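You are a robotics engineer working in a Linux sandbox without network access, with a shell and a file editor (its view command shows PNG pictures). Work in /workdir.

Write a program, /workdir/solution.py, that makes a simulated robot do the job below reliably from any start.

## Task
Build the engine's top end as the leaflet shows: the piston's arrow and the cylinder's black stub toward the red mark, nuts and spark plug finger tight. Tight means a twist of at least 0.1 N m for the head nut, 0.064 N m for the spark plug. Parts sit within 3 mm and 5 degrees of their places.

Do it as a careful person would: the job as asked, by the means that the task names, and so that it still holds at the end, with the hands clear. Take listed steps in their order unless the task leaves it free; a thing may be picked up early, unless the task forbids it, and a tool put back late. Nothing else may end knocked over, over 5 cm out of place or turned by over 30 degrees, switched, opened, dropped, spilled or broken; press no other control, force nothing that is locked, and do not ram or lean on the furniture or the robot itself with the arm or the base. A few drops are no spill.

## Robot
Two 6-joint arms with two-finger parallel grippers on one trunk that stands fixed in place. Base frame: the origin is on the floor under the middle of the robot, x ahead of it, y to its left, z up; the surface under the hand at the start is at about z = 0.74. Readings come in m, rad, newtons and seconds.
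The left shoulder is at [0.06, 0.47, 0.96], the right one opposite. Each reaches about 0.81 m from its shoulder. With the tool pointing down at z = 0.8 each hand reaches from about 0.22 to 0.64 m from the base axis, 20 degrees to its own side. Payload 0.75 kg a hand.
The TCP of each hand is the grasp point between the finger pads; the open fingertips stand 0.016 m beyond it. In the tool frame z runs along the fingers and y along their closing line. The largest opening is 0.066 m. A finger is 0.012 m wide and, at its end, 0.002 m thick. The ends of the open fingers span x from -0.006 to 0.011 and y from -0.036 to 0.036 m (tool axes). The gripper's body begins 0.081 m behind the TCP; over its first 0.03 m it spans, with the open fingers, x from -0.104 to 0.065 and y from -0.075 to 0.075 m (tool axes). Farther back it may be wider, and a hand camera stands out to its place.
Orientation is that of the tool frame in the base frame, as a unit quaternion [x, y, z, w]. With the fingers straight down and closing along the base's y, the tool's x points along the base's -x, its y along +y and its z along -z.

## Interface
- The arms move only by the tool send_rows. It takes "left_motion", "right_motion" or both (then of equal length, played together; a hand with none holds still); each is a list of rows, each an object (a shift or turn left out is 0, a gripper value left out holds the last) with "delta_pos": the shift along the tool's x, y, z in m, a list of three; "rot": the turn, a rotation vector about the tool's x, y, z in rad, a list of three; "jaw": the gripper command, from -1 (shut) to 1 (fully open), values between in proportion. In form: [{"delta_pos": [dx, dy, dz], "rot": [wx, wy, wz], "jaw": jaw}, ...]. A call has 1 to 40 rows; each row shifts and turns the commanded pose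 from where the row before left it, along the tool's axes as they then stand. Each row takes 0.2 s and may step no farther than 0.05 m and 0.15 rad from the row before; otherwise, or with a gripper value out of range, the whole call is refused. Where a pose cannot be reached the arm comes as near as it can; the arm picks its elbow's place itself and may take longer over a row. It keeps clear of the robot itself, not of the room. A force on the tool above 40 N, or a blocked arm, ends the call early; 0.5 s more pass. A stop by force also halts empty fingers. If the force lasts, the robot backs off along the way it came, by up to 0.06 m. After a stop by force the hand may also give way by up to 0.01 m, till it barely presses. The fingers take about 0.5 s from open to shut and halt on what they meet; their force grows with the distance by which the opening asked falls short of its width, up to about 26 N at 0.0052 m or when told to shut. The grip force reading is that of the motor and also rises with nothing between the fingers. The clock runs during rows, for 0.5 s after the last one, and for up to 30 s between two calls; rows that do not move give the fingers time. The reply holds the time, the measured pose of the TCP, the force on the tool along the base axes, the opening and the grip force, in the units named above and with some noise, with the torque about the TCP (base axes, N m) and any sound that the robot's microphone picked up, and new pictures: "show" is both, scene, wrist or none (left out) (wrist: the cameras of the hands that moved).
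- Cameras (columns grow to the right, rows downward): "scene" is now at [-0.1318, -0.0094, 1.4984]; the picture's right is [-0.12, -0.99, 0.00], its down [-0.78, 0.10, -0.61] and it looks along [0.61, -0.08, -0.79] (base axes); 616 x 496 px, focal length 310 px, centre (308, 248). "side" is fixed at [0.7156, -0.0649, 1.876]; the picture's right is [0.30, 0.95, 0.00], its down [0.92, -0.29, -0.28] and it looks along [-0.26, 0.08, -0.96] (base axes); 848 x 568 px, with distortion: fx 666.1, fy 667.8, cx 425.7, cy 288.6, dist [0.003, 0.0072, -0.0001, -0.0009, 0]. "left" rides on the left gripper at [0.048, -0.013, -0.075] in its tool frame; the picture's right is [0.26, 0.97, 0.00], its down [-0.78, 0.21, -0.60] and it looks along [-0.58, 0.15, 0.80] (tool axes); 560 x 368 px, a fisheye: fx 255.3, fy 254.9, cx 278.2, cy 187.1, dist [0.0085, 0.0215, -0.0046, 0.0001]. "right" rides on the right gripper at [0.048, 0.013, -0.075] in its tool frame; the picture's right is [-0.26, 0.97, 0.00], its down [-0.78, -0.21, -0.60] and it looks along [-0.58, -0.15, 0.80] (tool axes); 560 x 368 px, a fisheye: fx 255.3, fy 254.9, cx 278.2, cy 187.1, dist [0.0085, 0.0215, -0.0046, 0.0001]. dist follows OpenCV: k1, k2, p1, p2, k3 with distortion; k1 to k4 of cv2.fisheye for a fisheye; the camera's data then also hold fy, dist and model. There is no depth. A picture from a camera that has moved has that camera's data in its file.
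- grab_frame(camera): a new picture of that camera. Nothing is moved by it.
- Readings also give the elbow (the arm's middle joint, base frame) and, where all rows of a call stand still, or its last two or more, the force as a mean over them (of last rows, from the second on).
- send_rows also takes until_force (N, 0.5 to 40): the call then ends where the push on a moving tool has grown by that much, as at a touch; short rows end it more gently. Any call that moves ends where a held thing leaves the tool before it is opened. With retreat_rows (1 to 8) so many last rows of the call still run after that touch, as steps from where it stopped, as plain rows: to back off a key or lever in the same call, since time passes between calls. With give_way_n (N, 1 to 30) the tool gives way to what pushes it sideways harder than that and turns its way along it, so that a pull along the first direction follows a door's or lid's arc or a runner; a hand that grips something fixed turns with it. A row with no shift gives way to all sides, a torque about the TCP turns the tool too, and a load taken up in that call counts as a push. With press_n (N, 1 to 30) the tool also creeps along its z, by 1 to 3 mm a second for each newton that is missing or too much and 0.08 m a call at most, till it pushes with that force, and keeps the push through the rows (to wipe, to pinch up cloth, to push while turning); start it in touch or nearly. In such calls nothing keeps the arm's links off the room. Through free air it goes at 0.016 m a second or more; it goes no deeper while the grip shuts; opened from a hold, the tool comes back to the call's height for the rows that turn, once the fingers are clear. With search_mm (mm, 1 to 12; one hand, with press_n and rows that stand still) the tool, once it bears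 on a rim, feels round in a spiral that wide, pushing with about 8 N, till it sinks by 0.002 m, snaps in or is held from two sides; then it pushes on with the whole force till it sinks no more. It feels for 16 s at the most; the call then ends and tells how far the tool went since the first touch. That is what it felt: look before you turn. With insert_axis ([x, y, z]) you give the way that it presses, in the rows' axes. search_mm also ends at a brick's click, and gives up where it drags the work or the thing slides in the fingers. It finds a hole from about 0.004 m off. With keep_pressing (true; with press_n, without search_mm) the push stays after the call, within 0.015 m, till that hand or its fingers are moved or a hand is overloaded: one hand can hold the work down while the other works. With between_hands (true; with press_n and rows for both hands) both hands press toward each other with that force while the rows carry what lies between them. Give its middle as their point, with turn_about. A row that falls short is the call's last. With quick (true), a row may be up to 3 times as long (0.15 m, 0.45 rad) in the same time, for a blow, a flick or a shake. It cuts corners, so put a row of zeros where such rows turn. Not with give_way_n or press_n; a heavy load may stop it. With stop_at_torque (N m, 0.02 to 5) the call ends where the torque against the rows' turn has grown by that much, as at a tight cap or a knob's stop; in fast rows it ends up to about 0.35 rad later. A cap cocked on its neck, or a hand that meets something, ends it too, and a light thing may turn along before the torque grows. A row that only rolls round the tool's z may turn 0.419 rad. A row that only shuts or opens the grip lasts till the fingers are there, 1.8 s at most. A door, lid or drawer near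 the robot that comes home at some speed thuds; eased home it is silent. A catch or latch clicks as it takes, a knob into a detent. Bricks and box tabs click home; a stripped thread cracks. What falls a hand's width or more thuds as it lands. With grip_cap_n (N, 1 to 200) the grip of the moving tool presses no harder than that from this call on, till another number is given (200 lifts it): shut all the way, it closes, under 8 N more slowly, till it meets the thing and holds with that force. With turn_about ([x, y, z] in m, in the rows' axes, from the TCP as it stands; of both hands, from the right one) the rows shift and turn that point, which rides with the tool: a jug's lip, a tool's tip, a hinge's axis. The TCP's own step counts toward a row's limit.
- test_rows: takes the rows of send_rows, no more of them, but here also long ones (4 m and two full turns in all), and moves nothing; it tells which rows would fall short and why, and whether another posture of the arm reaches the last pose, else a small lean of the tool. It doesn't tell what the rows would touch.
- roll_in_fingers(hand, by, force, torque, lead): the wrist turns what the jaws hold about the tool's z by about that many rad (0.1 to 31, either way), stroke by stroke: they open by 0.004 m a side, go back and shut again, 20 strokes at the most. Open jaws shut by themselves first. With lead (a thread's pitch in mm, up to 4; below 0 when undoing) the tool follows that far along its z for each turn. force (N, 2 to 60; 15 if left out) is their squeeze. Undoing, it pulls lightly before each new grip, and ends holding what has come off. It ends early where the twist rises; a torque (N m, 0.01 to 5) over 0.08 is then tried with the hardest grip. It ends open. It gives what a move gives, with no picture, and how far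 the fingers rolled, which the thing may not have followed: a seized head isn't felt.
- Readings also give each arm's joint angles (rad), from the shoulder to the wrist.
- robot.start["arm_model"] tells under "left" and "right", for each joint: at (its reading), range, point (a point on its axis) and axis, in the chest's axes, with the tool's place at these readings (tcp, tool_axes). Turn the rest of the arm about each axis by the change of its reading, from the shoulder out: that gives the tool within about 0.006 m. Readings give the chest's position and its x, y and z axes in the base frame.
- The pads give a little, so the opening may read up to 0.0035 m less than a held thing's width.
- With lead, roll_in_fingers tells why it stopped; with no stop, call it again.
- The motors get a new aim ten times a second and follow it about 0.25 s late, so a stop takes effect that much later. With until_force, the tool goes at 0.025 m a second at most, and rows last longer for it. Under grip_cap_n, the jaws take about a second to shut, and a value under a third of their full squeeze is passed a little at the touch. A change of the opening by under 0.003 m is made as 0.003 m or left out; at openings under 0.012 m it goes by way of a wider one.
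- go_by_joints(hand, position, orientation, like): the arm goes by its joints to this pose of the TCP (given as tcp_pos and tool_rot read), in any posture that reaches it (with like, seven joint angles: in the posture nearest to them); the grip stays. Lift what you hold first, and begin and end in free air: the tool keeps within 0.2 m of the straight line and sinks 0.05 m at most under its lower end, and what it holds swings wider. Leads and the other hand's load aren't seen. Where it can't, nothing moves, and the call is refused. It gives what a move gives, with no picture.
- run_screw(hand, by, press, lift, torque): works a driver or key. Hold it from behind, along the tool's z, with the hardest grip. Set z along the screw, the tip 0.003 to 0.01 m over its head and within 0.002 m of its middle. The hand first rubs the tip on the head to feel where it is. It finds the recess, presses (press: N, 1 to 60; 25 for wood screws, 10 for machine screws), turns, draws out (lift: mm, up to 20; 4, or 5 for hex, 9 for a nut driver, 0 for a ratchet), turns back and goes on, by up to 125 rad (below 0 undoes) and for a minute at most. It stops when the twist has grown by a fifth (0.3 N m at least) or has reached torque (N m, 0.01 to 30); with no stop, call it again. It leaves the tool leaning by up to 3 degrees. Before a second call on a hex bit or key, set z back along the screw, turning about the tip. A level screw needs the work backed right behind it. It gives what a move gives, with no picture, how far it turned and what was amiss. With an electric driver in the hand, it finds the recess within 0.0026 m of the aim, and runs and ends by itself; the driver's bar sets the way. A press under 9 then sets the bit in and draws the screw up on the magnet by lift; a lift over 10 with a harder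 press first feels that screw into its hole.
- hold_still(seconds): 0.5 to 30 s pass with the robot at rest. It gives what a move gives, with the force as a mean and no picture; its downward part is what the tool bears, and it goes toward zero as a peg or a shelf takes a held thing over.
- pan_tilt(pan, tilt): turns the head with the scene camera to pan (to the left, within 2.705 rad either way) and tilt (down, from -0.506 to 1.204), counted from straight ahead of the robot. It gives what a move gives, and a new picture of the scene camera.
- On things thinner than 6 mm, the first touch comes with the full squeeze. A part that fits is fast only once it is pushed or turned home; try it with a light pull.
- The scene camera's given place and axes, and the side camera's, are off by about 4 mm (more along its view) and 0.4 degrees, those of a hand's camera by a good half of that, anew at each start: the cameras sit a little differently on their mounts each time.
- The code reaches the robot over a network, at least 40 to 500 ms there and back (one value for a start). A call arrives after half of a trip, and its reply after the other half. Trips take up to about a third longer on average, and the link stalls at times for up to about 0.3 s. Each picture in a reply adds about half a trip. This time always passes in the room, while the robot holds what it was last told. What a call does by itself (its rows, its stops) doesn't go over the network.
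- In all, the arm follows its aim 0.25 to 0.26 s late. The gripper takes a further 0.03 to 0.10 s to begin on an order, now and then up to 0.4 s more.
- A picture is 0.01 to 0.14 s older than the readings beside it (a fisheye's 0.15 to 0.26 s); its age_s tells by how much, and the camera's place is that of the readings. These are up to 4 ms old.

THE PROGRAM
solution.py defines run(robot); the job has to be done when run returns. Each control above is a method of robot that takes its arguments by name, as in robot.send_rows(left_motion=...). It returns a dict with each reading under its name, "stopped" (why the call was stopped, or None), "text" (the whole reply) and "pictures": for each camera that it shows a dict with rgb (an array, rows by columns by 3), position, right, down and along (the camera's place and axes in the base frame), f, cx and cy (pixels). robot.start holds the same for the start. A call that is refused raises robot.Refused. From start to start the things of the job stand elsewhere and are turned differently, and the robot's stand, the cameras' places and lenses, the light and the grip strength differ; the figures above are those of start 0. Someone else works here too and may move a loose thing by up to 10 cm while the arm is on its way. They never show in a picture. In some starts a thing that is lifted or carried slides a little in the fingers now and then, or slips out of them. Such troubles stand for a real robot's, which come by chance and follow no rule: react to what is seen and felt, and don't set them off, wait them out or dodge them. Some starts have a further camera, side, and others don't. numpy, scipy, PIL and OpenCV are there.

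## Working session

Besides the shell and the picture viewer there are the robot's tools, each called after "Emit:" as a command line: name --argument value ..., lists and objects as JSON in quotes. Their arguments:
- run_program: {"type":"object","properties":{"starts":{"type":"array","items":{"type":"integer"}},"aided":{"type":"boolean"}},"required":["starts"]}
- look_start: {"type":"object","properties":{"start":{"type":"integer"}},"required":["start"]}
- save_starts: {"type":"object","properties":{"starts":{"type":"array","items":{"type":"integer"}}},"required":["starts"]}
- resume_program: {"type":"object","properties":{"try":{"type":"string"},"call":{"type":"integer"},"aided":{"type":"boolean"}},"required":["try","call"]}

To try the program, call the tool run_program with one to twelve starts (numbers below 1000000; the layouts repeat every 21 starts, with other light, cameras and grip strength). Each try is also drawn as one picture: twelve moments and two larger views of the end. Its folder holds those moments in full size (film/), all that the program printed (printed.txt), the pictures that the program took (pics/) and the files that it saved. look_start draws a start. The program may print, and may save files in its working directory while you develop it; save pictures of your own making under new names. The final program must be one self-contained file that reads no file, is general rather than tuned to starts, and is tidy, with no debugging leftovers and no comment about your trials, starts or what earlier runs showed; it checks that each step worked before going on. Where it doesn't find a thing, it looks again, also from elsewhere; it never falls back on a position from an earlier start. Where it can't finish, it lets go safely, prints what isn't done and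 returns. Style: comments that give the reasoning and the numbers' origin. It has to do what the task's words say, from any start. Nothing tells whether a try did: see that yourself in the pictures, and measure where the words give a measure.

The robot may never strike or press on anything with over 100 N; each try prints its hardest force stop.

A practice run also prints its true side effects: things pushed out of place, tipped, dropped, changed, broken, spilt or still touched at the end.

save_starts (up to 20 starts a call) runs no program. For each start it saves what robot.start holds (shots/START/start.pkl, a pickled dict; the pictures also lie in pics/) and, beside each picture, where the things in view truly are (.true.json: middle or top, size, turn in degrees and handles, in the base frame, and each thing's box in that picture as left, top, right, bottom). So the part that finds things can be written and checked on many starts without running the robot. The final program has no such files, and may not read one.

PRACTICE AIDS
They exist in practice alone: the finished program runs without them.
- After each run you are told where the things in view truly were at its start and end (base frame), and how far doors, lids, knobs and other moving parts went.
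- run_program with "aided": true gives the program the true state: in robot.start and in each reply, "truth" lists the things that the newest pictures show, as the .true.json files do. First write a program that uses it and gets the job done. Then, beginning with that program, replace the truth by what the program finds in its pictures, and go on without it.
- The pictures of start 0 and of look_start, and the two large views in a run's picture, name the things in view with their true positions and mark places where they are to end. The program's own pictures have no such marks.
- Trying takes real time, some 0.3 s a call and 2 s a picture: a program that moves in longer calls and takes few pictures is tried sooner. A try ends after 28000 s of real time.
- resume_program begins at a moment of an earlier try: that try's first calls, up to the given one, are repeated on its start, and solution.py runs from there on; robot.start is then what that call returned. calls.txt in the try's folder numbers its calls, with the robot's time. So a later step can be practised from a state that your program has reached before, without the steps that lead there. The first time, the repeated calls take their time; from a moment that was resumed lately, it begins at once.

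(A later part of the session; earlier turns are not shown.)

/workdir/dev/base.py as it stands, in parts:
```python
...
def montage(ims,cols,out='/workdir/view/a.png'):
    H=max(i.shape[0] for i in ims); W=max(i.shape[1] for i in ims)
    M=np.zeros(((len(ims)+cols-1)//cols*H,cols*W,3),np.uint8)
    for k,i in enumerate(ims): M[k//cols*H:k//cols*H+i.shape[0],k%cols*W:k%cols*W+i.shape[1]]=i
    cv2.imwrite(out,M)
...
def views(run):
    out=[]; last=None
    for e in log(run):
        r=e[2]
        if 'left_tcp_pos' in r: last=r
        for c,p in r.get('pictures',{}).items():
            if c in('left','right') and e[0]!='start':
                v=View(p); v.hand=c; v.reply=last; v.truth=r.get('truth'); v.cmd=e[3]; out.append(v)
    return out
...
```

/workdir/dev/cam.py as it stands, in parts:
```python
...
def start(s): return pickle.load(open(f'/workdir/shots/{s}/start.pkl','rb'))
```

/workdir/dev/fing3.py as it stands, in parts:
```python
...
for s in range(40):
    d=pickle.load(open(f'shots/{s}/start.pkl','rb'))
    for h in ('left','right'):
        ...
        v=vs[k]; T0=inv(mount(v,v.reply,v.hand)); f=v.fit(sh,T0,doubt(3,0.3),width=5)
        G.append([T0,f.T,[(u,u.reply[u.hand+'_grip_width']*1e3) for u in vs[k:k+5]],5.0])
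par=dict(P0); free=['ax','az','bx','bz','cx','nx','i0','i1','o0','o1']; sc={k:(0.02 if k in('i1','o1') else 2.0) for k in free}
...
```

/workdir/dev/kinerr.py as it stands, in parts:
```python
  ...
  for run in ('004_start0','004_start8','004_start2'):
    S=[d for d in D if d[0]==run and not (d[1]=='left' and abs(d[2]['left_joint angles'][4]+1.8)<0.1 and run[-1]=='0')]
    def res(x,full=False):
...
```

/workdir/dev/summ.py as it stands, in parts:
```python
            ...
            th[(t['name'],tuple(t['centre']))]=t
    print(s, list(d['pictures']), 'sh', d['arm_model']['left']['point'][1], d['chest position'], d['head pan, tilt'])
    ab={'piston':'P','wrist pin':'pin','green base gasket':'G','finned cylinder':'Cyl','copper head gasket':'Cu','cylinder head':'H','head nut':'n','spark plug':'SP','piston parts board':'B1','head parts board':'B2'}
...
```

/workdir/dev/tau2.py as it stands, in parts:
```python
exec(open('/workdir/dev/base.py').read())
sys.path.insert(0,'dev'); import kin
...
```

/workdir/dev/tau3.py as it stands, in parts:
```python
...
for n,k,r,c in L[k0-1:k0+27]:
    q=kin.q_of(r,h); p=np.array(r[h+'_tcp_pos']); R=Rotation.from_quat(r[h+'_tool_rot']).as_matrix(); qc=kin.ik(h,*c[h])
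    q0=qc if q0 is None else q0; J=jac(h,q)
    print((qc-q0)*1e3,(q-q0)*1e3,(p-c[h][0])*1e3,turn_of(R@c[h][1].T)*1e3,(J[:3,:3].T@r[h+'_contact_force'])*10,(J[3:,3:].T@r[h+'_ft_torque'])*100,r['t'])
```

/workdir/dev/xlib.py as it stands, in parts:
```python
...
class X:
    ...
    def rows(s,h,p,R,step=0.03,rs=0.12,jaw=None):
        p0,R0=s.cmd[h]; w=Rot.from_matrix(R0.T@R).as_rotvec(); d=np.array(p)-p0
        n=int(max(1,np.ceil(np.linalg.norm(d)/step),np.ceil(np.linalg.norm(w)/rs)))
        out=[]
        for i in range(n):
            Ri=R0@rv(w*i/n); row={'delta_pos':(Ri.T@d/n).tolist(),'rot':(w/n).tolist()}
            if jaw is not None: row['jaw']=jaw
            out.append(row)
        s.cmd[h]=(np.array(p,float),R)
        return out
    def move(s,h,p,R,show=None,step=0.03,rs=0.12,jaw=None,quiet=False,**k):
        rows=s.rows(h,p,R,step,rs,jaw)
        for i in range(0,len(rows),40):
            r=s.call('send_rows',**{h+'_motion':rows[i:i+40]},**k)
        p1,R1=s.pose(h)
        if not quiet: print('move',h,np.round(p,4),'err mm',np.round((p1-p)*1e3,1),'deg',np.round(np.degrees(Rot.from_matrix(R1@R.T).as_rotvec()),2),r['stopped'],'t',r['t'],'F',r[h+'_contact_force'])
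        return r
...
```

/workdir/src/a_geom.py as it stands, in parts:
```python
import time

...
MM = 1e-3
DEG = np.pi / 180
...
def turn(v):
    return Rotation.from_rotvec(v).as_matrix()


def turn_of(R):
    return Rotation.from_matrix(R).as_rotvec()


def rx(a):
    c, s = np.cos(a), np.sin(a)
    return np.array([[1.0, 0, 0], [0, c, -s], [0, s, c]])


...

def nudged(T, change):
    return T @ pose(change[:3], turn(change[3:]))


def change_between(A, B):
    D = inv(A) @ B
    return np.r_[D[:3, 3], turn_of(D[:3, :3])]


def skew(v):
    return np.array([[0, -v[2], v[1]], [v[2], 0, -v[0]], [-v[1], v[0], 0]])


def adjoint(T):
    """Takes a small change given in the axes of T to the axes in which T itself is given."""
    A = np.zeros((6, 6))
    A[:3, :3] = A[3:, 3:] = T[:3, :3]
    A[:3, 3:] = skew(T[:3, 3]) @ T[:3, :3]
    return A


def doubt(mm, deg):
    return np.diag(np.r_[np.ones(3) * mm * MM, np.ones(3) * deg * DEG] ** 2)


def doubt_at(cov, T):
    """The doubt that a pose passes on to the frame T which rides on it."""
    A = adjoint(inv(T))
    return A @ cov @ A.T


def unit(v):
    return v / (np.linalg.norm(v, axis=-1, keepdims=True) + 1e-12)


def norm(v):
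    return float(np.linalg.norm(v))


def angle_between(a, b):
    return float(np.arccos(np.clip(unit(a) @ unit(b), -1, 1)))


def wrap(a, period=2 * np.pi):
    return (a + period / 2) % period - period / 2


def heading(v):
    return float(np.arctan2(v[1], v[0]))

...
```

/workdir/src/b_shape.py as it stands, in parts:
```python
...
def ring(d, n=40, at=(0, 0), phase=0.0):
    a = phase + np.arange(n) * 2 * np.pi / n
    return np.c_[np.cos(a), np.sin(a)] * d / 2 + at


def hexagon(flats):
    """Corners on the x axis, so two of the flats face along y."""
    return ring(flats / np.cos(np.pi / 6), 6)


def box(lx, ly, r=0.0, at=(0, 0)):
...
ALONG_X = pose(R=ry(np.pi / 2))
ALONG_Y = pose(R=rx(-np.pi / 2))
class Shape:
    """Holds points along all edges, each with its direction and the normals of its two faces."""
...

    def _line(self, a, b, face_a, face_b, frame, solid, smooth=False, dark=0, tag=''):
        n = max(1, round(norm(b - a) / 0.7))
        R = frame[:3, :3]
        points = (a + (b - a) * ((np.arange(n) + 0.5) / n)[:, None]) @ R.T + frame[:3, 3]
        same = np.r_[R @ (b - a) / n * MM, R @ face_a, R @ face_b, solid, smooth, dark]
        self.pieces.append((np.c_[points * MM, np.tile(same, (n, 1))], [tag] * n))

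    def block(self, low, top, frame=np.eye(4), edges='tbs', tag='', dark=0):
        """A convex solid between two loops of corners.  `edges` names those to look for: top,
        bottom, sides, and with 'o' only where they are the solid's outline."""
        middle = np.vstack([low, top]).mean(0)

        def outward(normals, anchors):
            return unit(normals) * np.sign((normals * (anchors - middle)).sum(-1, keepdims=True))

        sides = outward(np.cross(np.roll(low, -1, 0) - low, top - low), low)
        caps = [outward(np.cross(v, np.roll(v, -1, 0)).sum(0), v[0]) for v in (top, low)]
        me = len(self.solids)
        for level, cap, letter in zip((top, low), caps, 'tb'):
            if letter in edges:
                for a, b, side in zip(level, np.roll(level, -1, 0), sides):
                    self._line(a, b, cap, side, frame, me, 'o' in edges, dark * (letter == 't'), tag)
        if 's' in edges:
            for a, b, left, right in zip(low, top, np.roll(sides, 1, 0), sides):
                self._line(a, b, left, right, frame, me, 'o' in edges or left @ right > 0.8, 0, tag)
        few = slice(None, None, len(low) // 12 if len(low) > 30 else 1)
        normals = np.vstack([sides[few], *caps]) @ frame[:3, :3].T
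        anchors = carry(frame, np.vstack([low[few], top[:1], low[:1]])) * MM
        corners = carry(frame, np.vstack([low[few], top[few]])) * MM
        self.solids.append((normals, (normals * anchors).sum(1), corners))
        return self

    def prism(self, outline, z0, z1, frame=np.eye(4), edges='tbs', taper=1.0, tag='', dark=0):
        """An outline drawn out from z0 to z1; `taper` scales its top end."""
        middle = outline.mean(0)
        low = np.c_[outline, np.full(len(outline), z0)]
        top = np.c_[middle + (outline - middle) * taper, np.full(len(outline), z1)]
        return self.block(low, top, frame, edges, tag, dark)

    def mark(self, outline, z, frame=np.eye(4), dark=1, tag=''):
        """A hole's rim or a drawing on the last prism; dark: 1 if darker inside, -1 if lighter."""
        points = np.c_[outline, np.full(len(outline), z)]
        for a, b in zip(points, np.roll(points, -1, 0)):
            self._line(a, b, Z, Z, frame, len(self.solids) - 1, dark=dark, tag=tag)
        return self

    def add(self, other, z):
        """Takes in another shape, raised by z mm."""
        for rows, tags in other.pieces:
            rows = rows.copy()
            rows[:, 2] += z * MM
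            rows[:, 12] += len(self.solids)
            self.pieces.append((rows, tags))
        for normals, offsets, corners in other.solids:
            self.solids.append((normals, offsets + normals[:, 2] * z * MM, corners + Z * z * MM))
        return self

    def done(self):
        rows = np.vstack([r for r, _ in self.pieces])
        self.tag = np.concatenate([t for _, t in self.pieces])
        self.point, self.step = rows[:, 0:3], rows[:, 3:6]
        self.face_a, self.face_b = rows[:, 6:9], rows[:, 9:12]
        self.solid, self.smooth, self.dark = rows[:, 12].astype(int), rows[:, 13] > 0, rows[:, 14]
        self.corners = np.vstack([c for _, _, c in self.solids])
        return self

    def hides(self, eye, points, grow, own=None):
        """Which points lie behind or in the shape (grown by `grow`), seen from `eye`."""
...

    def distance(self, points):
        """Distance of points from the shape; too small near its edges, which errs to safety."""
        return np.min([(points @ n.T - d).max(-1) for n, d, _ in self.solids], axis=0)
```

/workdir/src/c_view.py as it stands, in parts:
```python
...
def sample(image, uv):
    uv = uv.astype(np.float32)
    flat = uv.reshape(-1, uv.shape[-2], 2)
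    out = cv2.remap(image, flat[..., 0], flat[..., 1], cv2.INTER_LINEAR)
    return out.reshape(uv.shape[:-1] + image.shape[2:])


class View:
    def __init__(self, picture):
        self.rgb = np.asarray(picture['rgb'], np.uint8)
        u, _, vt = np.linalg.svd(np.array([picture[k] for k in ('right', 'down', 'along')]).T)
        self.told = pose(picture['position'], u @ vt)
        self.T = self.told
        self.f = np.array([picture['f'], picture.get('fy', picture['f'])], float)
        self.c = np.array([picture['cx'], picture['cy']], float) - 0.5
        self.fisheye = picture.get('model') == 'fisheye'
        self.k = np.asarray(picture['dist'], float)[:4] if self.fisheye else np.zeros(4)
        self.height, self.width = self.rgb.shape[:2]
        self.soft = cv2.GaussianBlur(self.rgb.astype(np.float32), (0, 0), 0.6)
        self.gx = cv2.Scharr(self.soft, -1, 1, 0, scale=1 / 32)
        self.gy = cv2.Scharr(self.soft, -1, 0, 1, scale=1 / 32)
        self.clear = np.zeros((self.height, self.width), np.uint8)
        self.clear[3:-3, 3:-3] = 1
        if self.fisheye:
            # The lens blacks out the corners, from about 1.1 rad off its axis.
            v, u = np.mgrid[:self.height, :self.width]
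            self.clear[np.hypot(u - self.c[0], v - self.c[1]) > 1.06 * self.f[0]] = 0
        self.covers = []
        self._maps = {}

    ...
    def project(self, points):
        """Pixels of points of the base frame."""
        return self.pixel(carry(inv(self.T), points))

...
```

View /workdir/view/a.png

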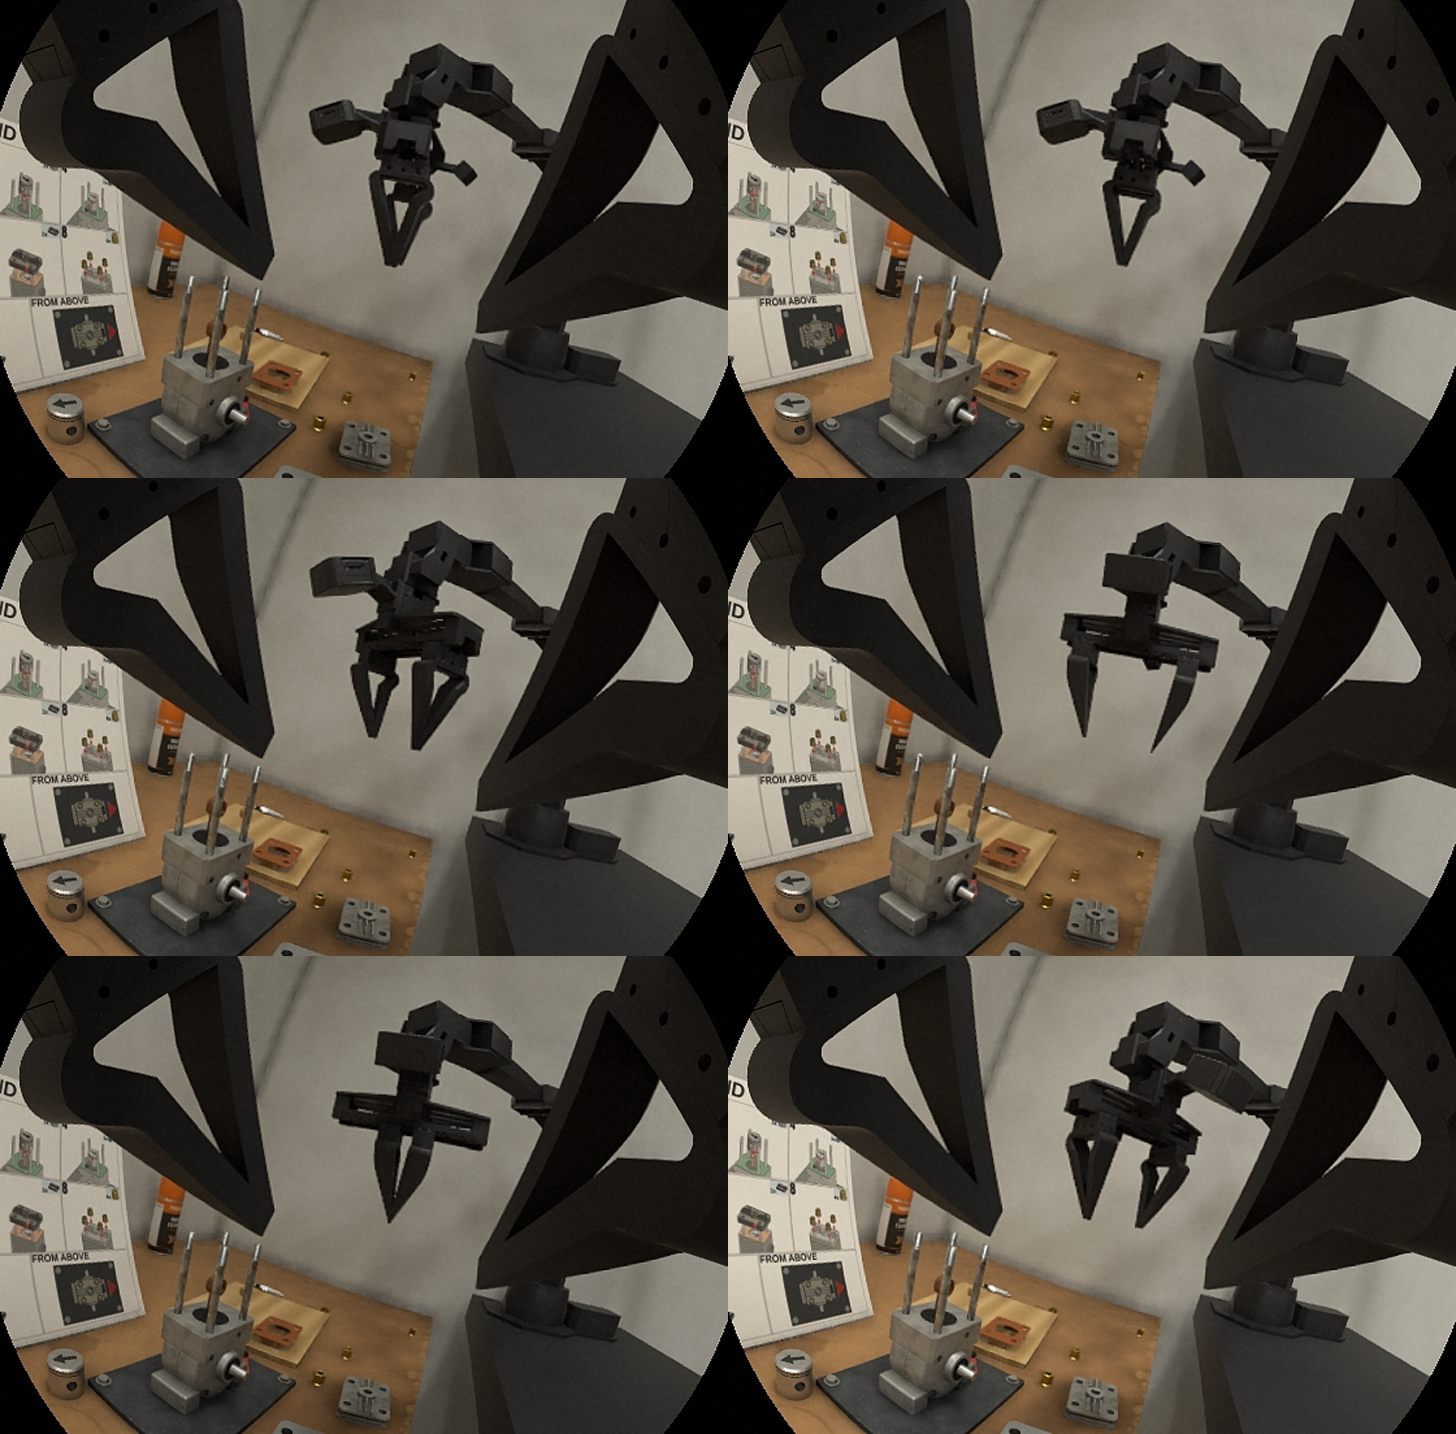

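```bash
cd /workdir; python - <<'E'
exec(open('/workdir/dev/base.py').read())
d=pickle.load(open('shots/2/start.pkl','rb'))
print(d['arm_model']['left']['range'])
print(d['pictures']['right']['position'].tolist(),d['pictures']['right']['along'].tolist())
ims=[]
for s in (2,0):
  d=pickle.load(open(f'shots/{s}/start.pkl','rb'))
  for z in (0.74,0.833):
    v=View(d['pictures']['scene']); xs,ys=np.meshgrid(np.arange(1.05,-0.1,-0.003),np.arange(0.7,-0.8,-0.003),indexing='ij')
    im=sample(v.rgb,v.project(np.stack([xs,ys,xs*0+z],-1)))[...,::-1].copy()
    for x in np.arange(0,1.01,0.1): r=int((1.05-x)/0.003); im[r,::4]=(0,255,255); cv2.putText(im,'%.1f'%x,(0,r),0,0.4,(0,255,255))
    for y in np.arange(-0.7,0.7,0.1): c=int((0.7-y)/0.003); im[::6,c]=(0,255,255); cv2.putText(im,'%.1f'%y,(c-10,10),0,0.35,(0,255,255))
    ims.append(cv2.resize(im,None,fx=1.3,fy=1.3))
montage(ims,2)
E
```

```text
[[-3.05433, 3.05433], [-1.81514, 1.22173], [0.0, 0.0], [0.03491, 3.10669], [-3.05433, 3.05433], [-1.8326, 2.19911], [-3.05433, 3.05433]]
[0.2584, -0.1644, 1.18] [0.5706, -0.1609, -0.8053]
```

View /workdir/view/a.png

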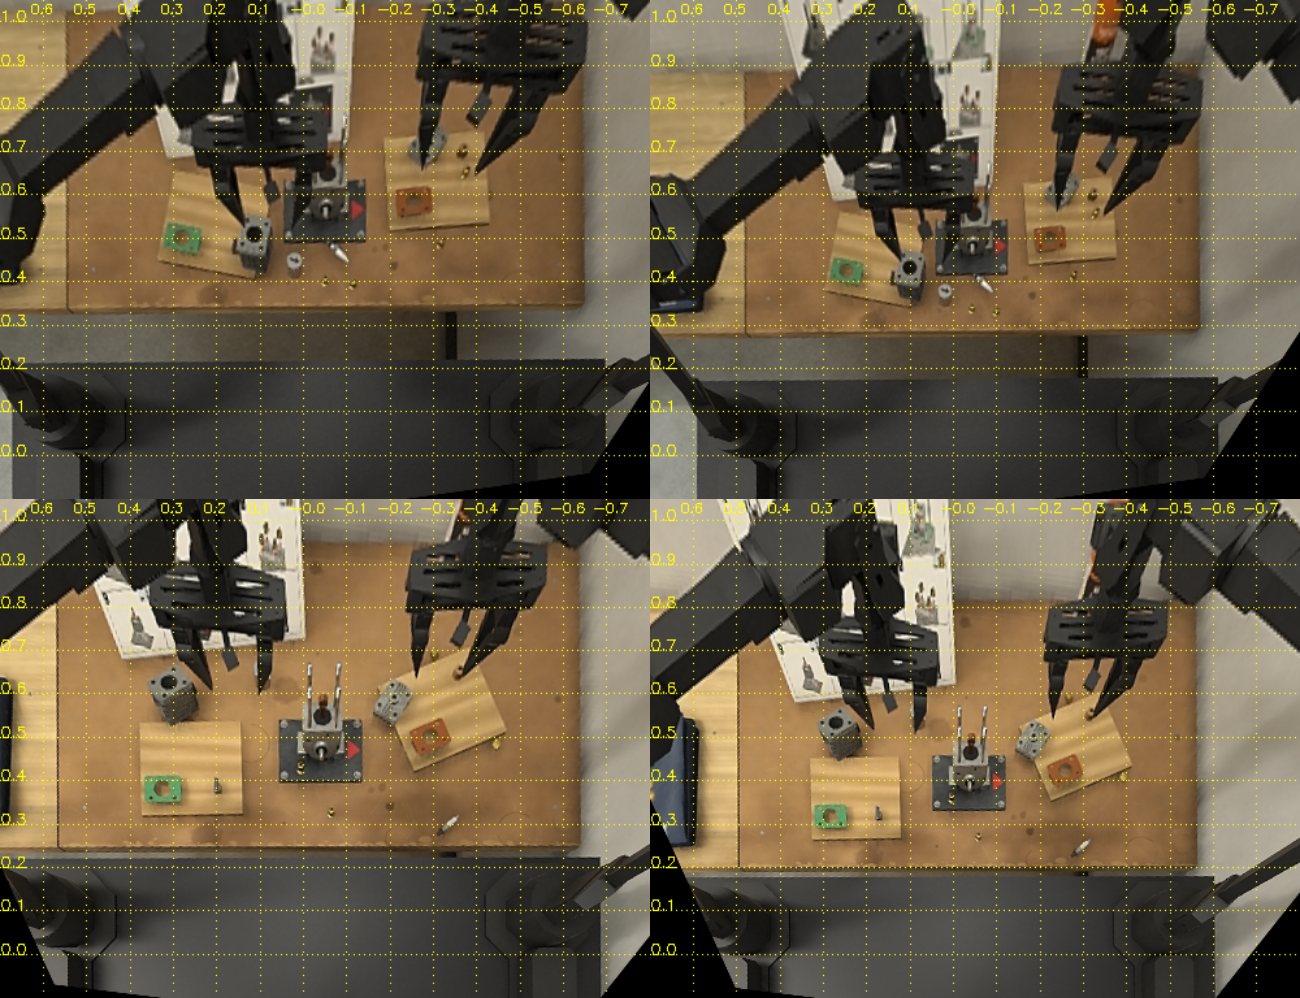

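```bash
cd /workdir; python - <<'E'
import re
s=open('src/a_geom.py').read()
a=s.index('def rx(a):'); b=s.index('def nudged(')
s=s[:a]+'''def skew(v):
    return np.array([[0, -v[2], v[1]], [v[2], 0, -v[0]], [-v[1], v[0], 0]])


def about(axis, angle):
    """The turn by an angle, or the turns by many, about a unit axis."""
    angle, K = np.asarray(angle, float)[..., None, None], skew(axis)
    return np.eye(3) + np.sin(angle) * K + (1 - np.cos(angle)) * (K @ K)


def rx(angle):
    return about(X, angle)


def ry(angle):
    return about(Y, angle)


def rz(angle):
    return about(Z, angle)


def pose(p=(0, 0, 0), R=np.eye(3)):
    T = np.zeros(np.broadcast_shapes(np.shape(p)[:-1], R.shape[:-2]) + (4, 4))
    T[..., :3, :3], T[..., :3, 3], T[..., 3, 3] = R, p, 1
    return T


def inv(T):
    back = T[..., :3, :3].swapaxes(-1, -2)
    return pose(-(back @ T[..., :3, 3:])[..., 0], back)


def carry(T, points):
    if T.ndim == 2:
        return np.asarray(points) @ T[:3, :3].T + T[:3, 3]
    return points @ T[:, :3, :3].swapaxes(1, 2) + T[:, None, :3, 3]


def shifted(T, by):
    return pose(T[..., :3, 3] + by, T[..., :3, :3])


'''+s[b:]
a=s.index('def skew(v):',s.index('def change_between')); b=s.index('def adjoint')
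s=s[:a]+s[b:]
s=s.replace('''def unit(v):''','''def between(A, B, share):
    """The pose that lies this share of the way from A to B."""
    step = turn_of(A[:3, :3].T @ B[:3, :3])
    return pose(A[:3, 3] + share * (B[:3, 3] - A[:3, 3]), A[:3, :3] @ turn(share * step))


def unit(v):''')
open('src/a_geom.py','w').write(s)

s=open('src/b_shape.py').read()
a=s.index('    def add(self, other, z):'); b=s.index('    def done(self):')
s=s[:a]+s[b:]
s=s.replace('''        rows = np.vstack([r for r, _ in self.pieces])
        self.tag = np.concatenate([t for _, t in self.pieces])
''','''        rows = np.vstack([np.zeros((0, 15)), *self.pieces])
''')
s=s.replace("self.pieces.append((np.c_[points * MM, np.tile(same, (n, 1))], [tag] * n))","self.pieces.append(np.c_[points * MM, np.tile(same, (n, 1))])")
s=s.replace(", dark=0, tag='')",", dark=0)").replace(", tag='', dark=0",", dark=0").replace("(letter == 't'), tag)","(letter == 't'))").replace(" > 0.8, 0, tag)"," > 0.8)").replace("frame, edges, tag, dark)","frame, edges, dark)").replace("dark=1, tag='')","dark=1)").replace("dark=dark, tag=tag)","dark=dark)")
s=s.replace('''        self.corners = np.vstack([c for _, _, c in self.solids])
''','''        self.corners = np.vstack([c for _, _, c in self.solids])
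        self.low, self.high = self.corners.min(0), self.corners.max(0)
        self.middle, self.radius = (self.low + self.high) / 2, norm(self.high - self.low) / 2
''')
a=s.index('    def distance(self, points):')
s=s[:a]+'''    def distance(self, points, limit):
        """Distance of points from the shape, up to a limit.  It comes out too small beside the
        shape's edges, which errs to safety."""
        found = np.full(len(points), limit)
        for normals, offsets, corners in self.solids:
            near = np.flatnonzero(((points > corners.min(0) - limit)
                                   & (points < corners.max(0) + limit)).all(1))
            found[near] = np.minimum(found[near], (points[near] @ normals.T - offsets).max(1))
        return found
'''
open('src/b_shape.py','w').write(s)
E
grep -n "tag" src/b_shape.py
cat > src/d_parts.py <<'E'

# ----------------------------------------------------------------------------------------------
# The work.  All sizes were measured in the hands' pictures, in mm.  The engine's frame stands on
# the table under the middle of its plate, with x toward the red mark.  A part's frame is that
# which it has on the engine, with the origin in the middle of its underside.
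# ----------------------------------------------------------------------------------------------

TABLE = 0.74
PLATE, BOARD = 8.0, 10.0                    # thickness of the engine's plate and of a parts board
DECK, EYE, STUD_TOP = 92.2, 125.3, 172.8    # heights of the deck, the rod's eye and the studs' ends
STUDS = [(26.0 * a, 20.5 * b) for a in (1, -1) for b in (1, -1)]
SHEET = 1.2                                 # thickness of a gasket
PIN_HOLE = 16.0                             # height of the pin's hole in the piston
OUTLINE = box(80, 58, 6.6)                  # shared by the deck, the gaskets, cylinder and head
UNDER = pose(R=rx(np.pi))
DOWN = np.diag([-1.0, 1, -1])               # the tool with its fingers down, closing along y


def pierced(shape, z, hole, dark):
    for stud in STUDS:
        shape.mark(ring(hole, 24, stud), z, dark=dark)
    return shape


def engine_shape():
    s = Shape().prism(box(190, 140), 0, PLATE, edges='tbo', dark=1)
    s.mark(np.array([[61.7, -22.9], [91, 0], [61.7, 22.9]]), 8.2, dark=0)
    for a, b in np.sign(STUDS):
        s.mark(ring(16.5, 24, (83 * a, 58 * b)), 9.3, dark=-1)
    s.prism(box(104, 46), PLATE, 22, edges='')
    s.prism(ring(80, 12), -29, 29, pose((0, 0, 48)) @ ALONG_Y, edges='')
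    s.prism(ring(30, 12), -39, 39, pose((0, 0, 48)) @ ALONG_Y, edges='')
    s.prism(ring(13, 12), -54, 54, pose((0, 0, 48)) @ ALONG_Y, edges='')
    s.prism(box(80.4, 58.3, 6.8), 45, DECK, edges='t', dark=-1).mark(ring(36.3), DECK)
    for stud in STUDS:
        s.prism(ring(7.2, 32, stud), DECK, STUD_TOP - 2, edges='s')
        s.prism(ring(7.2, 32, stud), STUD_TOP - 2, STUD_TOP, edges='tso', taper=0.65)
    eye = pose((0, 0, EYE)) @ ALONG_Y
    s.prism(ring(17.2), -6, 6, eye).mark(ring(11.3), 6, eye, 0).mark(ring(11.3), 6, eye @ UNDER, 0)
    return s.prism(box(10.2, 5.8), DECK, EYE - 8, edges='s').done()


def gasket_shape(bore):
    s = Shape().prism(OUTLINE, 0, SHEET, edges='t').mark(ring(bore), SHEET, dark=0)
    return pierced(s, SHEET, 8.8, 0).done()


def piston_shape():
    s = Shape().prism(ring(35.4), 0, 31.6, edges='bs')
    for side in (ALONG_Y, inv(ALONG_Y)):
        s.mark(ring(10.4, 24), 17.3, pose((0, 0, PIN_HOLE)) @ side)
    s.prism(ring(35.4), 31.6, 34, edges='tbs', taper=0.92)
    arrow = [(13, 0), (1.7, 8), (1.7, 2.5), (-11.4, 2.5), (-11.4, -2.5), (1.7, -2.5), (1.7, -8)]
    return s.mark(np.array(arrow), 34).done()


def pin_shape():
    """Unlike the other parts it has its origin in its middle, and its axis along x."""
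    s = Shape().prism(ring(9.9, 32), -14.4, 14.4, ALONG_X, edges='s')
    for end in (ALONG_X, inv(ALONG_X)):
        s.prism(ring(9.9, 32), 14.4, 16, end, edges='tbso', taper=0.66).mark(ring(5.3, 24), 16, end)
    return s.done()


def cylinder_shape():
    s = pierced(Shape().prism(OUTLINE, 0, 54).mark(ring(35.5), 54), 54, 8.4, 1)
    return s.prism(ring(21, 24), 40, 50, pose((0, 0, 20.5)) @ ALONG_X, edges='ts').done()


def head_shape():
    s = pierced(Shape().prism(OUTLINE, 0, 14), 14, 8.4, 1)
    s.prism(ring(22.2), 14, 20.5).mark(ring(10.4), 20.5)
    for x in (-26, 26):
        for y in (-6.9, 0, 6.9):
            s.prism(box(25.5, 1.4, at=(x, y)), 14, 22.2, edges='tso')
    return s.done()


def nut_shape():
    s = Shape().prism(ring(16.7, 32), 0, 1.2, edges='bso').mark(ring(7.8, 24), 0, UNDER)
    s.prism(hexagon(13), 1.2, 15, edges='s')
    return s.prism(hexagon(13), 15, 16, edges='tso', taper=0.9).mark(hexagon(7.3), 16).done()


def plug_shape():
    s = Shape().prism(ring(9.4, 24), 0, 10.2, edges='bs').prism(ring(15.2, 24), 10.2, 15.6, edges='bs')
    s.prism(hexagon(16), 15.6, 26.8).prism(ring(13, 24), 26.8, 52.8, edges='ts', taper=0.82)
    return s.prism(ring(4, 24), 52.8, 62, edges='tso').done()


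def board_shape(pin_rest):
    """A parts board with the two blocks under its gasket, and the pin's rest or the plug's ring."""
    s = Shape().prism(box(230, 210), 0, BOARD, edges='t')
    for x in (-90, -30):
        s.prism(box(12, 36, at=(x, -55)), BOARD, 22, edges='')
    if pin_rest:
        return s.prism(box(14, 18, at=(60, -52)), BOARD, 22, edges='').done()
    return s.prism(ring(22, 12, (60, 55)), BOARD, 26, edges='').done()


ENGINE = engine_shape()


# The hand, in the tool's frame.  The fingers' inner faces lean, so that they pinch at their tips.
FINGER = np.array([[8.39, 16.46], [-1.54, 16.13], [-25.8, -51], [19.7, -41]])       # x and z
KNUCKLE = np.array([[19, -37], [-26, -45], [-28.5, -52], [-19, -80], [18, -80], [26, -52]])
TIP = np.array([3.4, 0, 16.3]) * MM
FULL_OPENING = 0.066


def finger_faces(z):
    """How far a finger's inner and outer face stand off the half opening, at this z."""
    return -0.035 + 0.101 * (17 - z), 1.42 + 0.446 * (17 - z)


@lru_cache(maxsize=32)
def hand_shape(opening_mm):
    s = Shape()
    for side in (-1, 1):
        for outline, faces, edges in ((FINGER, finger_faces(FINGER[:, 1]), 'tbso'),
                                      (KNUCKLE, np.outer([6.5, 26], np.ones(6)), '')):
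            s.block(*(np.c_[outline[:, 0], side * (opening_mm / 2 + y), outline[:, 1]]
                      for y in faces), edges=edges)
    s.prism(box(56, 150), -112, -81, edges='').prism(box(60, 64), -225, -112, edges='')
    s.prism(box(76, 46, at=(-66, 0)), -135, -81, edges='')
    return s.prism(box(30, 50, at=(50, 0)), -115, -81, edges='').done()


def hand_balls():
    """Balls (x, y, z, radius, finger) that fill the hand; finger is -1 or 1, and 0 for its body."""
    balls = []
    for z in (16, 14, 11.5, 8.5, 5, 1, -4, -10, -17, -25, -34):
        inner, outer = finger_faces(z)
        x0, x1 = (np.interp(-z, -FINGER[k, 1], FINGER[k, 0]) for k in ([1, 2], [0, 3]))
        r = (outer - inner) / 2
        row = [(x, inner + r, min(z, 16.3 - r), r) for x in np.linspace(x0 + r, x1 - r, 4 if z > 0 else 3)]
        row += [(x, inner, z, 0) for x in (x0, x1)]
        balls += [(x, side * y, z, r, side) for x, y, z, r in row for side in (-1, 1)]
    balls += [(x, side * 16, z, 12, side) for x in (-16, 0, 15) for z in (-49, -68) for side in (-1, 1)]
    balls += [(x, y, -97, 17, 0) for x in (-12, 12) for y in (-60, -36, -12, 12, 36, 60)]
    balls += [(x, y, -100, 19, 0) for x in (-87, -66) for y in (-8, 8)]
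    balls += [(-80, 0, -120, 22, 0), (-45, 0, -118, 16, 0), (42, 0, -108, 16, 0)]
    balls += [(53, y, -84, 14, 0) for y in (-13, 13)]
    balls += [(0, 0, z, 36, 0) for z in (-138, -168, -200)]
    return np.array(balls, float) * [MM, MM, MM, MM, 1]


HAND_BALLS = hand_balls()


def grips(points, azimuths, pitches, bite):
    """Tool poses in a part's frame: fingers down on a point, pitched about their closing line,
    then turned about the part's z.  The fingertips go `bite` mm beyond the point."""
    pad = pose(bite * MM * Z - TIP)
    return np.array([pose(np.array(point) * MM, rz(a * DEG) @ ry(-p * DEG) @ DOWN) @ pad
                     for point in points for a in azimuths for p in pitches])


class Kind:
    """What is known of a kind of part: its shape, how it may be gripped (tool poses, the width
    between the fingers, their force in N), and into how many equal turns about z it divides."""

    def __init__(self, name, shape, grips, width, squeeze, fold):
        self.name, self.shape, self.grips = name, shape, grips
        self.width, self.squeeze = width * MM, squeeze
        self.turns = pose(R=rz(np.arange(fold) * 2 * np.pi / fold))
        self.skin = shape.corners[np.unique(np.rint(shape.corners / (5 * MM)), axis=0,
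                                            return_index=True)[1]]


PITCHES = range(-35, 56, 5)
SHEET_GRIPS = grips([(x, 0, SHEET / 2) for x in (-24, -12, 0, 12, 24)], (0, 180), PITCHES, 4)
BASE_GASKET = Kind('base gasket', gasket_shape(37.8), SHEET_GRIPS, 58, 10, 2)
HEAD_GASKET = Kind('head gasket', gasket_shape(36.5), SHEET_GRIPS, 58, 10, 2)
PISTON = Kind('piston', piston_shape(), grips([(0, 0, 25)], range(0, 360, 10), PITCHES, 5), 35.4, 200, 1)
PIN = Kind('pin', pin_shape(), grips([(x, 0, 0) for x in (-10.5, 10.5)], (0, 180), PITCHES, 3), 10, 200, 2)
CYLINDER = Kind('cylinder', cylinder_shape(),
                grips([(x, 0, 45) for x in (-10, 0, 10)], (0, 180), PITCHES, 10), 58, 200, 1)
HEAD = Kind('head', head_shape(),
            grips([(x, 0, 9) for x in (-20, -10, 0, 10, 20)], (0, 180), PITCHES, 3), 58, 200, 2)
NUT = Kind('nut', nut_shape(),
           grips([(0, 0, 10.5)], range(0, 360, 60), range(-130, 131, 5), 2.5), 13, 200, 6)
PLUG = Kind('plug', plug_shape(),
            grips([(0, 0, 22)], range(0, 360, 60), range(-130, 131, 5), 2.5), 16, 200, 6)
E
sed -i 's/^import time$/from functools import lru_cache/' src/a_geom.py
cat > src/e_arm.py <<'E'

# ----------------------------------------------------------------------------------------------
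# The arms' geometry, from robot.start["arm_model"].  Joints: waist, shoulder, elbow, forearm roll,
# wrist pitch and wrist roll; the left arm's readings are mirrored to match the right's.
# ----------------------------------------------------------------------------------------------

SHOULDER = {'left': np.array([0.06, 0.47, 0.96]), 'right': np.array([0.06, -0.47, 0.96])}
MIRROR = {'left': np.array([-1, 1, 1, -1, 1, -1]), 'right': np.ones(6)}
UPPER_ARM, KINK = np.hypot(0.3, 0.05955), np.arctan2(0.05955, 0.3)
FOREARM, WRIST_TO_TCP = 0.3, 0.1997


def links(side, q):
    """Poses of the upper arm (at the shoulder), forearm (at the elbow) and tool, for any many q."""
    q = np.moveaxis(q, -1, 0)
    upper, fore = rz(q[0]) @ ry(q[1] + KINK), rz(q[0]) @ ry(q[1] + q[2])
    elbow = SHOULDER[side] + upper[..., 2] * UPPER_ARM
    R = fore @ rz(q[3]) @ ry(q[4]) @ rz(q[5])
    tcp = elbow + fore[..., 2] * FOREARM + R[..., 2] * WRIST_TO_TCP
    return pose(SHOULDER[side], upper), pose(elbow, fore), pose(tcp, R)


def tool_pose(side, q):
    return links(side, q)[2]


def joint_slopes(side, q, point=None):
    """How a point on the tool shifts, and the tool turns, for each joint (6 x 6, base axes)."""
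    upper, fore, tool = links(side, q)
    wrist = tool[:3, 3] - tool[:3, 2] * WRIST_TO_TCP
    axes = np.array([Z, upper[:3, 1], upper[:3, 1], fore[:3, 2],
                     fore[:3, :3] @ rz(q[3]) @ Y, tool[:3, 2]])
    origins = np.array([upper[:3, 3], upper[:3, 3], fore[:3, 3], wrist, wrist, wrist])
    return np.c_[np.cross(axes, (tool[:3, 3] if point is None else point) - origins), axes].T


def joints_for(side, T, like=np.zeros(6)):
    """Joint angles for tool poses, with the wrist as in `like`; out of reach the elbow is straight."""
    w = T[..., :3, 3] - T[..., :3, 2] * WRIST_TO_TCP - SHOULDER[side]
    cosine = ((w * w).sum(-1) - UPPER_ARM ** 2 - FOREARM ** 2) / (2 * UPPER_ARM * FOREARM)
    bend = np.arccos(np.clip(cosine, -1, 1))
    waist = np.arctan2(w[..., 1], w[..., 0])
    lean = (np.arctan2(np.hypot(w[..., 0], w[..., 1]), w[..., 2])
            - np.arctan2(FOREARM * np.sin(bend), UPPER_ARM + FOREARM * np.cos(bend)))
    M = (rz(waist) @ ry(lean + bend)).swapaxes(-1, -2) @ T[..., :3, :3]
    roll = np.arctan2(M[..., 1, 2], M[..., 0, 2])
    flip = np.abs(wrap(roll - like[..., 3])) > np.pi / 2
    return np.stack([waist, lean - KINK, bend + KINK, wrap(roll + np.pi * flip),
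                     np.arccos(np.clip(M[..., 2, 2], -1, 1)) * np.where(flip, -1, 1),
                     wrap(np.arctan2(M[..., 2, 1], -M[..., 2, 0]) + np.pi * flip)], -1)


def strain(q):
    """What a posture costs: nothing in the middle of the joints' ranges, infinite beyond them.

    The elbow keeps 0.25 rad from straight, for the controller stops just short of that; the
    shoulder doesn't lean back to the stand; a straight wrist makes both rolls spin.
    """
    room = np.stack([q[..., 2] - KINK - 0.25, 2.75 - q[..., 2], q[..., 1] + 0.4, 1.2 - q[..., 1],
                     2.9 - np.abs(q[..., 3]), 2.05 - q[..., 4], 1.7 + q[..., 4],
                     2.9 - np.abs(q[..., 5]), 1.75 - np.abs(q[..., 0])], -1)
    cost = (np.maximum(1 - room / 0.4, 0) ** 2).sum(-1) + 0.05 * np.abs(q[..., 3]) ** 2
    cost += 2 * np.maximum(1 - np.abs(q[..., 4]) / 0.45, 0) ** 2
    return np.where(room.min(-1) < 0, np.inf, cost)


def gravity_torques(side, q, load):
    """On each joint, N m; the links' masses are rough, for a fitted factor goes with them."""
    _, fore, tool = links(side, q)
    elbow, tcp = fore[:3, 3], tool[:3, 3]
    masses = [((SHOULDER[side] + elbow) / 2, 0.9, 2), (elbow + fore[:3, 2] * FOREARM / 2, 0.6, 3),
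              (tcp - tool[:3, 2] * 0.12, 0.9, 6), (tcp, load, 6)]
    return sum(-9.81 * kg * joint_slopes(side, q, point)[2] * (np.arange(6) < carried_by)
               for point, kg, carried_by in masses)
E
cat > src/f_belief.py <<'E'

# ----------------------------------------------------------------------------------------------
# What is believed: one Kalman filter over the errors of the arms, the cameras' mounts and the
# poses of all things.  Each fit of a shape to a picture is a measurement of it, so that every
# look at the engine also tells more of where the hand truly is.
# ----------------------------------------------------------------------------------------------

class Belief:
    def __init__(self):
        self.P, self.members = np.zeros((0, 0)), []

    def enrol(self, member, cov):
        member.slot = slice(len(self.P), len(self.P) + len(cov))
        self.P = np.pad(self.P, (0, len(cov)))
        self.members.append(member)
        self.forget(member, cov)

    def forget(self, member, cov):
        self.P[member.slot], self.P[:, member.slot] = 0, 0
        self.P[member.slot, member.slot] = cov

    def relative(self, viewer, frame):
        """The pose of a frame as seen from another, and how it depends on the filter's state."""
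        M = inv(viewer.T) @ frame.T
        return M, frame.slopes(len(self.P)) - adjoint(inv(M)) @ viewer.slopes(len(self.P))

    def doubt_between(self, viewer, frame):
        J = self.relative(viewer, frame)[1]
        return J @ self.P @ J.T

    def update(self, J, before, change, after):
        """A measurement moved the quantity J x by `change`, and took its doubt from before to after."""
        gain = np.linalg.solve(before, J @ self.P).T
        self.P -= gain @ (before - after) @ gain.T
        self.P = (self.P + self.P.T) / 2
        step = gain @ change
        for member in self.members:
            member.absorb(step[member.slot])

    def tell(self, frame, rows, misses, sigmas):
        """Measures some components of a frame's change of pose directly."""
        J = np.asarray(rows) @ frame.slopes(len(self.P))
        own = J @ self.P @ J.T
        self.update(J, own + np.diag(np.square(sigmas)), np.asarray(misses), np.zeros_like(own))


class Frame:
    """A doubtful pose that stands in the room or rides on a parent frame."""

    def __init__(self, belief, local, cov, parent=None):
        self.belief, self.local, self.parent = belief, local, parent
        belief.enrol(self, cov)

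    @property
    def T(self):
        return self.local if self.parent is None else self.parent.T @ self.local

    def slopes(self, size):
        J = np.zeros((6, size))
        if self.parent is not None:
            J = adjoint(inv(self.local)) @ self.parent.slopes(size)
        J[:, self.slot] += np.eye(6)
        return J

    def absorb(self, change):
        self.local = nudged(self.local, change)

    def set(self, local, cov, parent=None):
        self.local, self.parent = local, parent
        self.belief.forget(self, cov)

    def loosen(self, cov):
        self.belief.P[self.slot, self.slot] += cov


class Thing(Frame):
    def __init__(self, belief, shape, local, cov, kind=None):
        super().__init__(belief, local, cov)
        self.shape, self.kind = shape, kind

    @property
    def middle(self):
        return carry(self.T, self.shape.middle)
E
cat > src/g_motion.py <<'E'

# ----------------------------------------------------------------------------------------------
# Moving an arm.  Its true joint angles are those read, plus a fixed offset, plus a sag that grows
# with the torque of gravity, plus a slop that changes as it travels.  Its command has to lead the
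# joints by the play of their friction, which is learnt as it goes.
# ----------------------------------------------------------------------------------------------

OFFSET = np.array([1.5, 1.5, 1.5, 2.5, 2.0, 3.0]) * DEG     # the tool is off by 2 to 6 degrees
SAG = np.array([0.0, 2.0, 5.0, 5.0, 5.0, 0.0]) * 1e-3       # rad per N m; mean and spread alike
SLOP = np.array([0.7, 0.9, 1.3, 2.5, 2.2, 3.0]) * 1e-3      # rad, what the other two leave over
SLOP_TRAVEL = 0.3                                           # rad of travel in which it is renewed
PLAY = np.array([2.5, 19.0, 7.0, 4.0, 7.0, 3.0]) * 1e-3     # rad to either side, to begin with
STIFFNESS = np.array([150.0, 110, 250, 35, 60, 12])         # N m per rad, from the torque readings
LINK = Shape().prism(box(76, 76), -30, 300, edges='').done()


class Trouble(Exception):
    """A step that didn't work; it may be tried anew."""


class Stopped(Trouble):
    """The robot itself ended a move."""


class Arm:
    def __init__(self, belief, side, start):
        self.belief, self.side = belief, side
        self.error = np.r_[np.zeros(6), SAG * 0.7, np.zeros(6)]
        belief.enrol(self, np.diag(np.r_[OFFSET, SAG + 1e-6, SLOP] ** 2))
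        self.held, self.load, self.q = None, 0.0, None
        self.read(start)
        self.aim, self.jaw = self.q.copy(), self.opening
        self.play, self.lead, self.way = PLAY.copy(), np.array([0, -0.008, 0, 0, 0, 0]), np.zeros(6)
        mount = inv(tool_pose(side, self.q)) @ View(start['pictures'][side]).told
        self.camera = Frame(belief, mount, doubt(2.5, 0.3), self)

    def read(self, reply):
        """Takes in the readings.  The joints read in steps of 1.5 mrad but the TCP and the elbow
        to 0.1 mm, so all are fitted together."""
        side = self.side
        coarse = np.array(reply[side + '_joint angles'])[[0, 1, 3, 4, 5, 6]] * MIRROR[side]
        _, fore, tool = links(side, coarse)
        R = Rotation.from_quat(reply[side + '_tool_rot']).as_matrix()
        misses = np.r_[reply[side + '_tcp_pos'] - tool[:3, 3], turn_of(R @ tool[:3, :3].T),
                       reply[side + '_elbow'] - fore[:3, 3], np.zeros(6)]
        elbow = joint_slopes(side, coarse, fore[:3, 3])[:3] * (np.arange(6) < 2)
        slopes = np.vstack([joint_slopes(side, coarse), elbow, np.eye(6)])
        weights = 1 / np.repeat([0.1e-3, 0.8e-3, 0.1e-3, 0.55e-3], [3, 3, 3, 6])
        q = coarse + np.linalg.lstsq(slopes * weights[:, None], misses * weights, rcond=None)[0]
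        if self.q is not None:
            self._renew_slop(np.exp(-norm(q - self.q) / SLOP_TRAVEL / 2))
        self.q, self.gravity = q, gravity_torques(side, q, self.load)
        self.opening = reply[side + '_grip_width']
        self.torque = np.array(reply[side + '_ft_torque'])
        self._pose = None

    def _renew_slop(self, kept):
        P, i = self.belief.P, np.arange(self.slot.stop - 6, self.slot.stop)
        P[i] *= kept
        P[:, i] *= kept
        P[i, i] += SLOP ** 2 * (1 - kept ** 2)
        self.error[12:] *= kept

    @property
    def bias(self):
        return self.error[:6] + self.error[6:12] * self.gravity + self.error[12:]

    @property
    def true_q(self):
        return self.q + self.bias

    @property
    def T(self):
        if self._pose is None:
            self._pose = tool_pose(self.side, self.true_q)
        return self._pose

    def slopes(self, size):
        own = adjoint(pose(R=self.T[:3, :3].T)) @ joint_slopes(self.side, self.true_q)
        J = np.zeros((6, size))
        J[:, self.slot] = np.c_[own, own * self.gravity, own]
        return J

    def absorb(self, change):
        self.error, self._pose = self.error + change, None

    @property
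    def shape(self):
        return hand_shape(round(self.opening / MM, 1))

    def body(self, q=None):
        """The arm as shapes with their poses, to keep clear of and to look past."""
        upper, fore, tool = links(self.side, self.true_q if q is None else q)
        return [(self.shape, tool), (LINK, fore), (LINK, upper)]

    def strain(self, q):
        return strain(q - self.error[:6])

    def rows_to(self, aims, pace=1.0):
        """Rows that take the command through these joint angles, within a row's limits."""
        rows = []
        for aim in aims:
            here, there = tool_pose(self.side, self.aim), tool_pose(self.side, aim)
            count = max(np.abs(aim - self.aim).max() / 0.13, norm(there[:3, 3] - here[:3, 3]) / 0.04)
            while True:
                count = int(count / (pace if count % 1 else 1)) + 1
                poses = tool_pose(self.side, np.linspace(self.aim, aim, count + 1))
                steps = np.array([change_between(a, b) for a, b in zip(poses, poses[1:])])
                if (np.linalg.norm(steps.reshape(-1, 2, 3), axis=2) < [0.048, 0.145]).all():
                    break
            rows += [{'delta_pos': s[:3].tolist(), 'rot': s[3:].tolist()} for s in steps]
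            self.aim = aim
        return rows

    def aim_for(self, q, way):
        """The command that brings joints which move this way (-1, 0 or 1) to the true angles q."""
        return q - self.bias + self.lead + way * self.play

    def learn_play(self, way, start):
        """After a free move from the angles `start`: joints that moved show an edge of their play,
        and joints that stuck show that the edge lies farther out."""
        extra = self.aim - self.q - self.lead - way * self.play
        moved = (self.q - start) * way > 0.5e-3
        extra = np.where(moved, extra, way * (np.maximum(extra * way, 0) + 0.7e-3)) * (way != 0)
        turned = way * self.way < 0
        self.play = np.clip(self.play + 0.35 * turned * way * extra, 0.4 * PLAY, 3 * PLAY)
        self.lead += np.where(turned, 0.65, 1.0) * extra
        self.way = np.where(moved, way, self.way)
E
```

```text
(no output)
```

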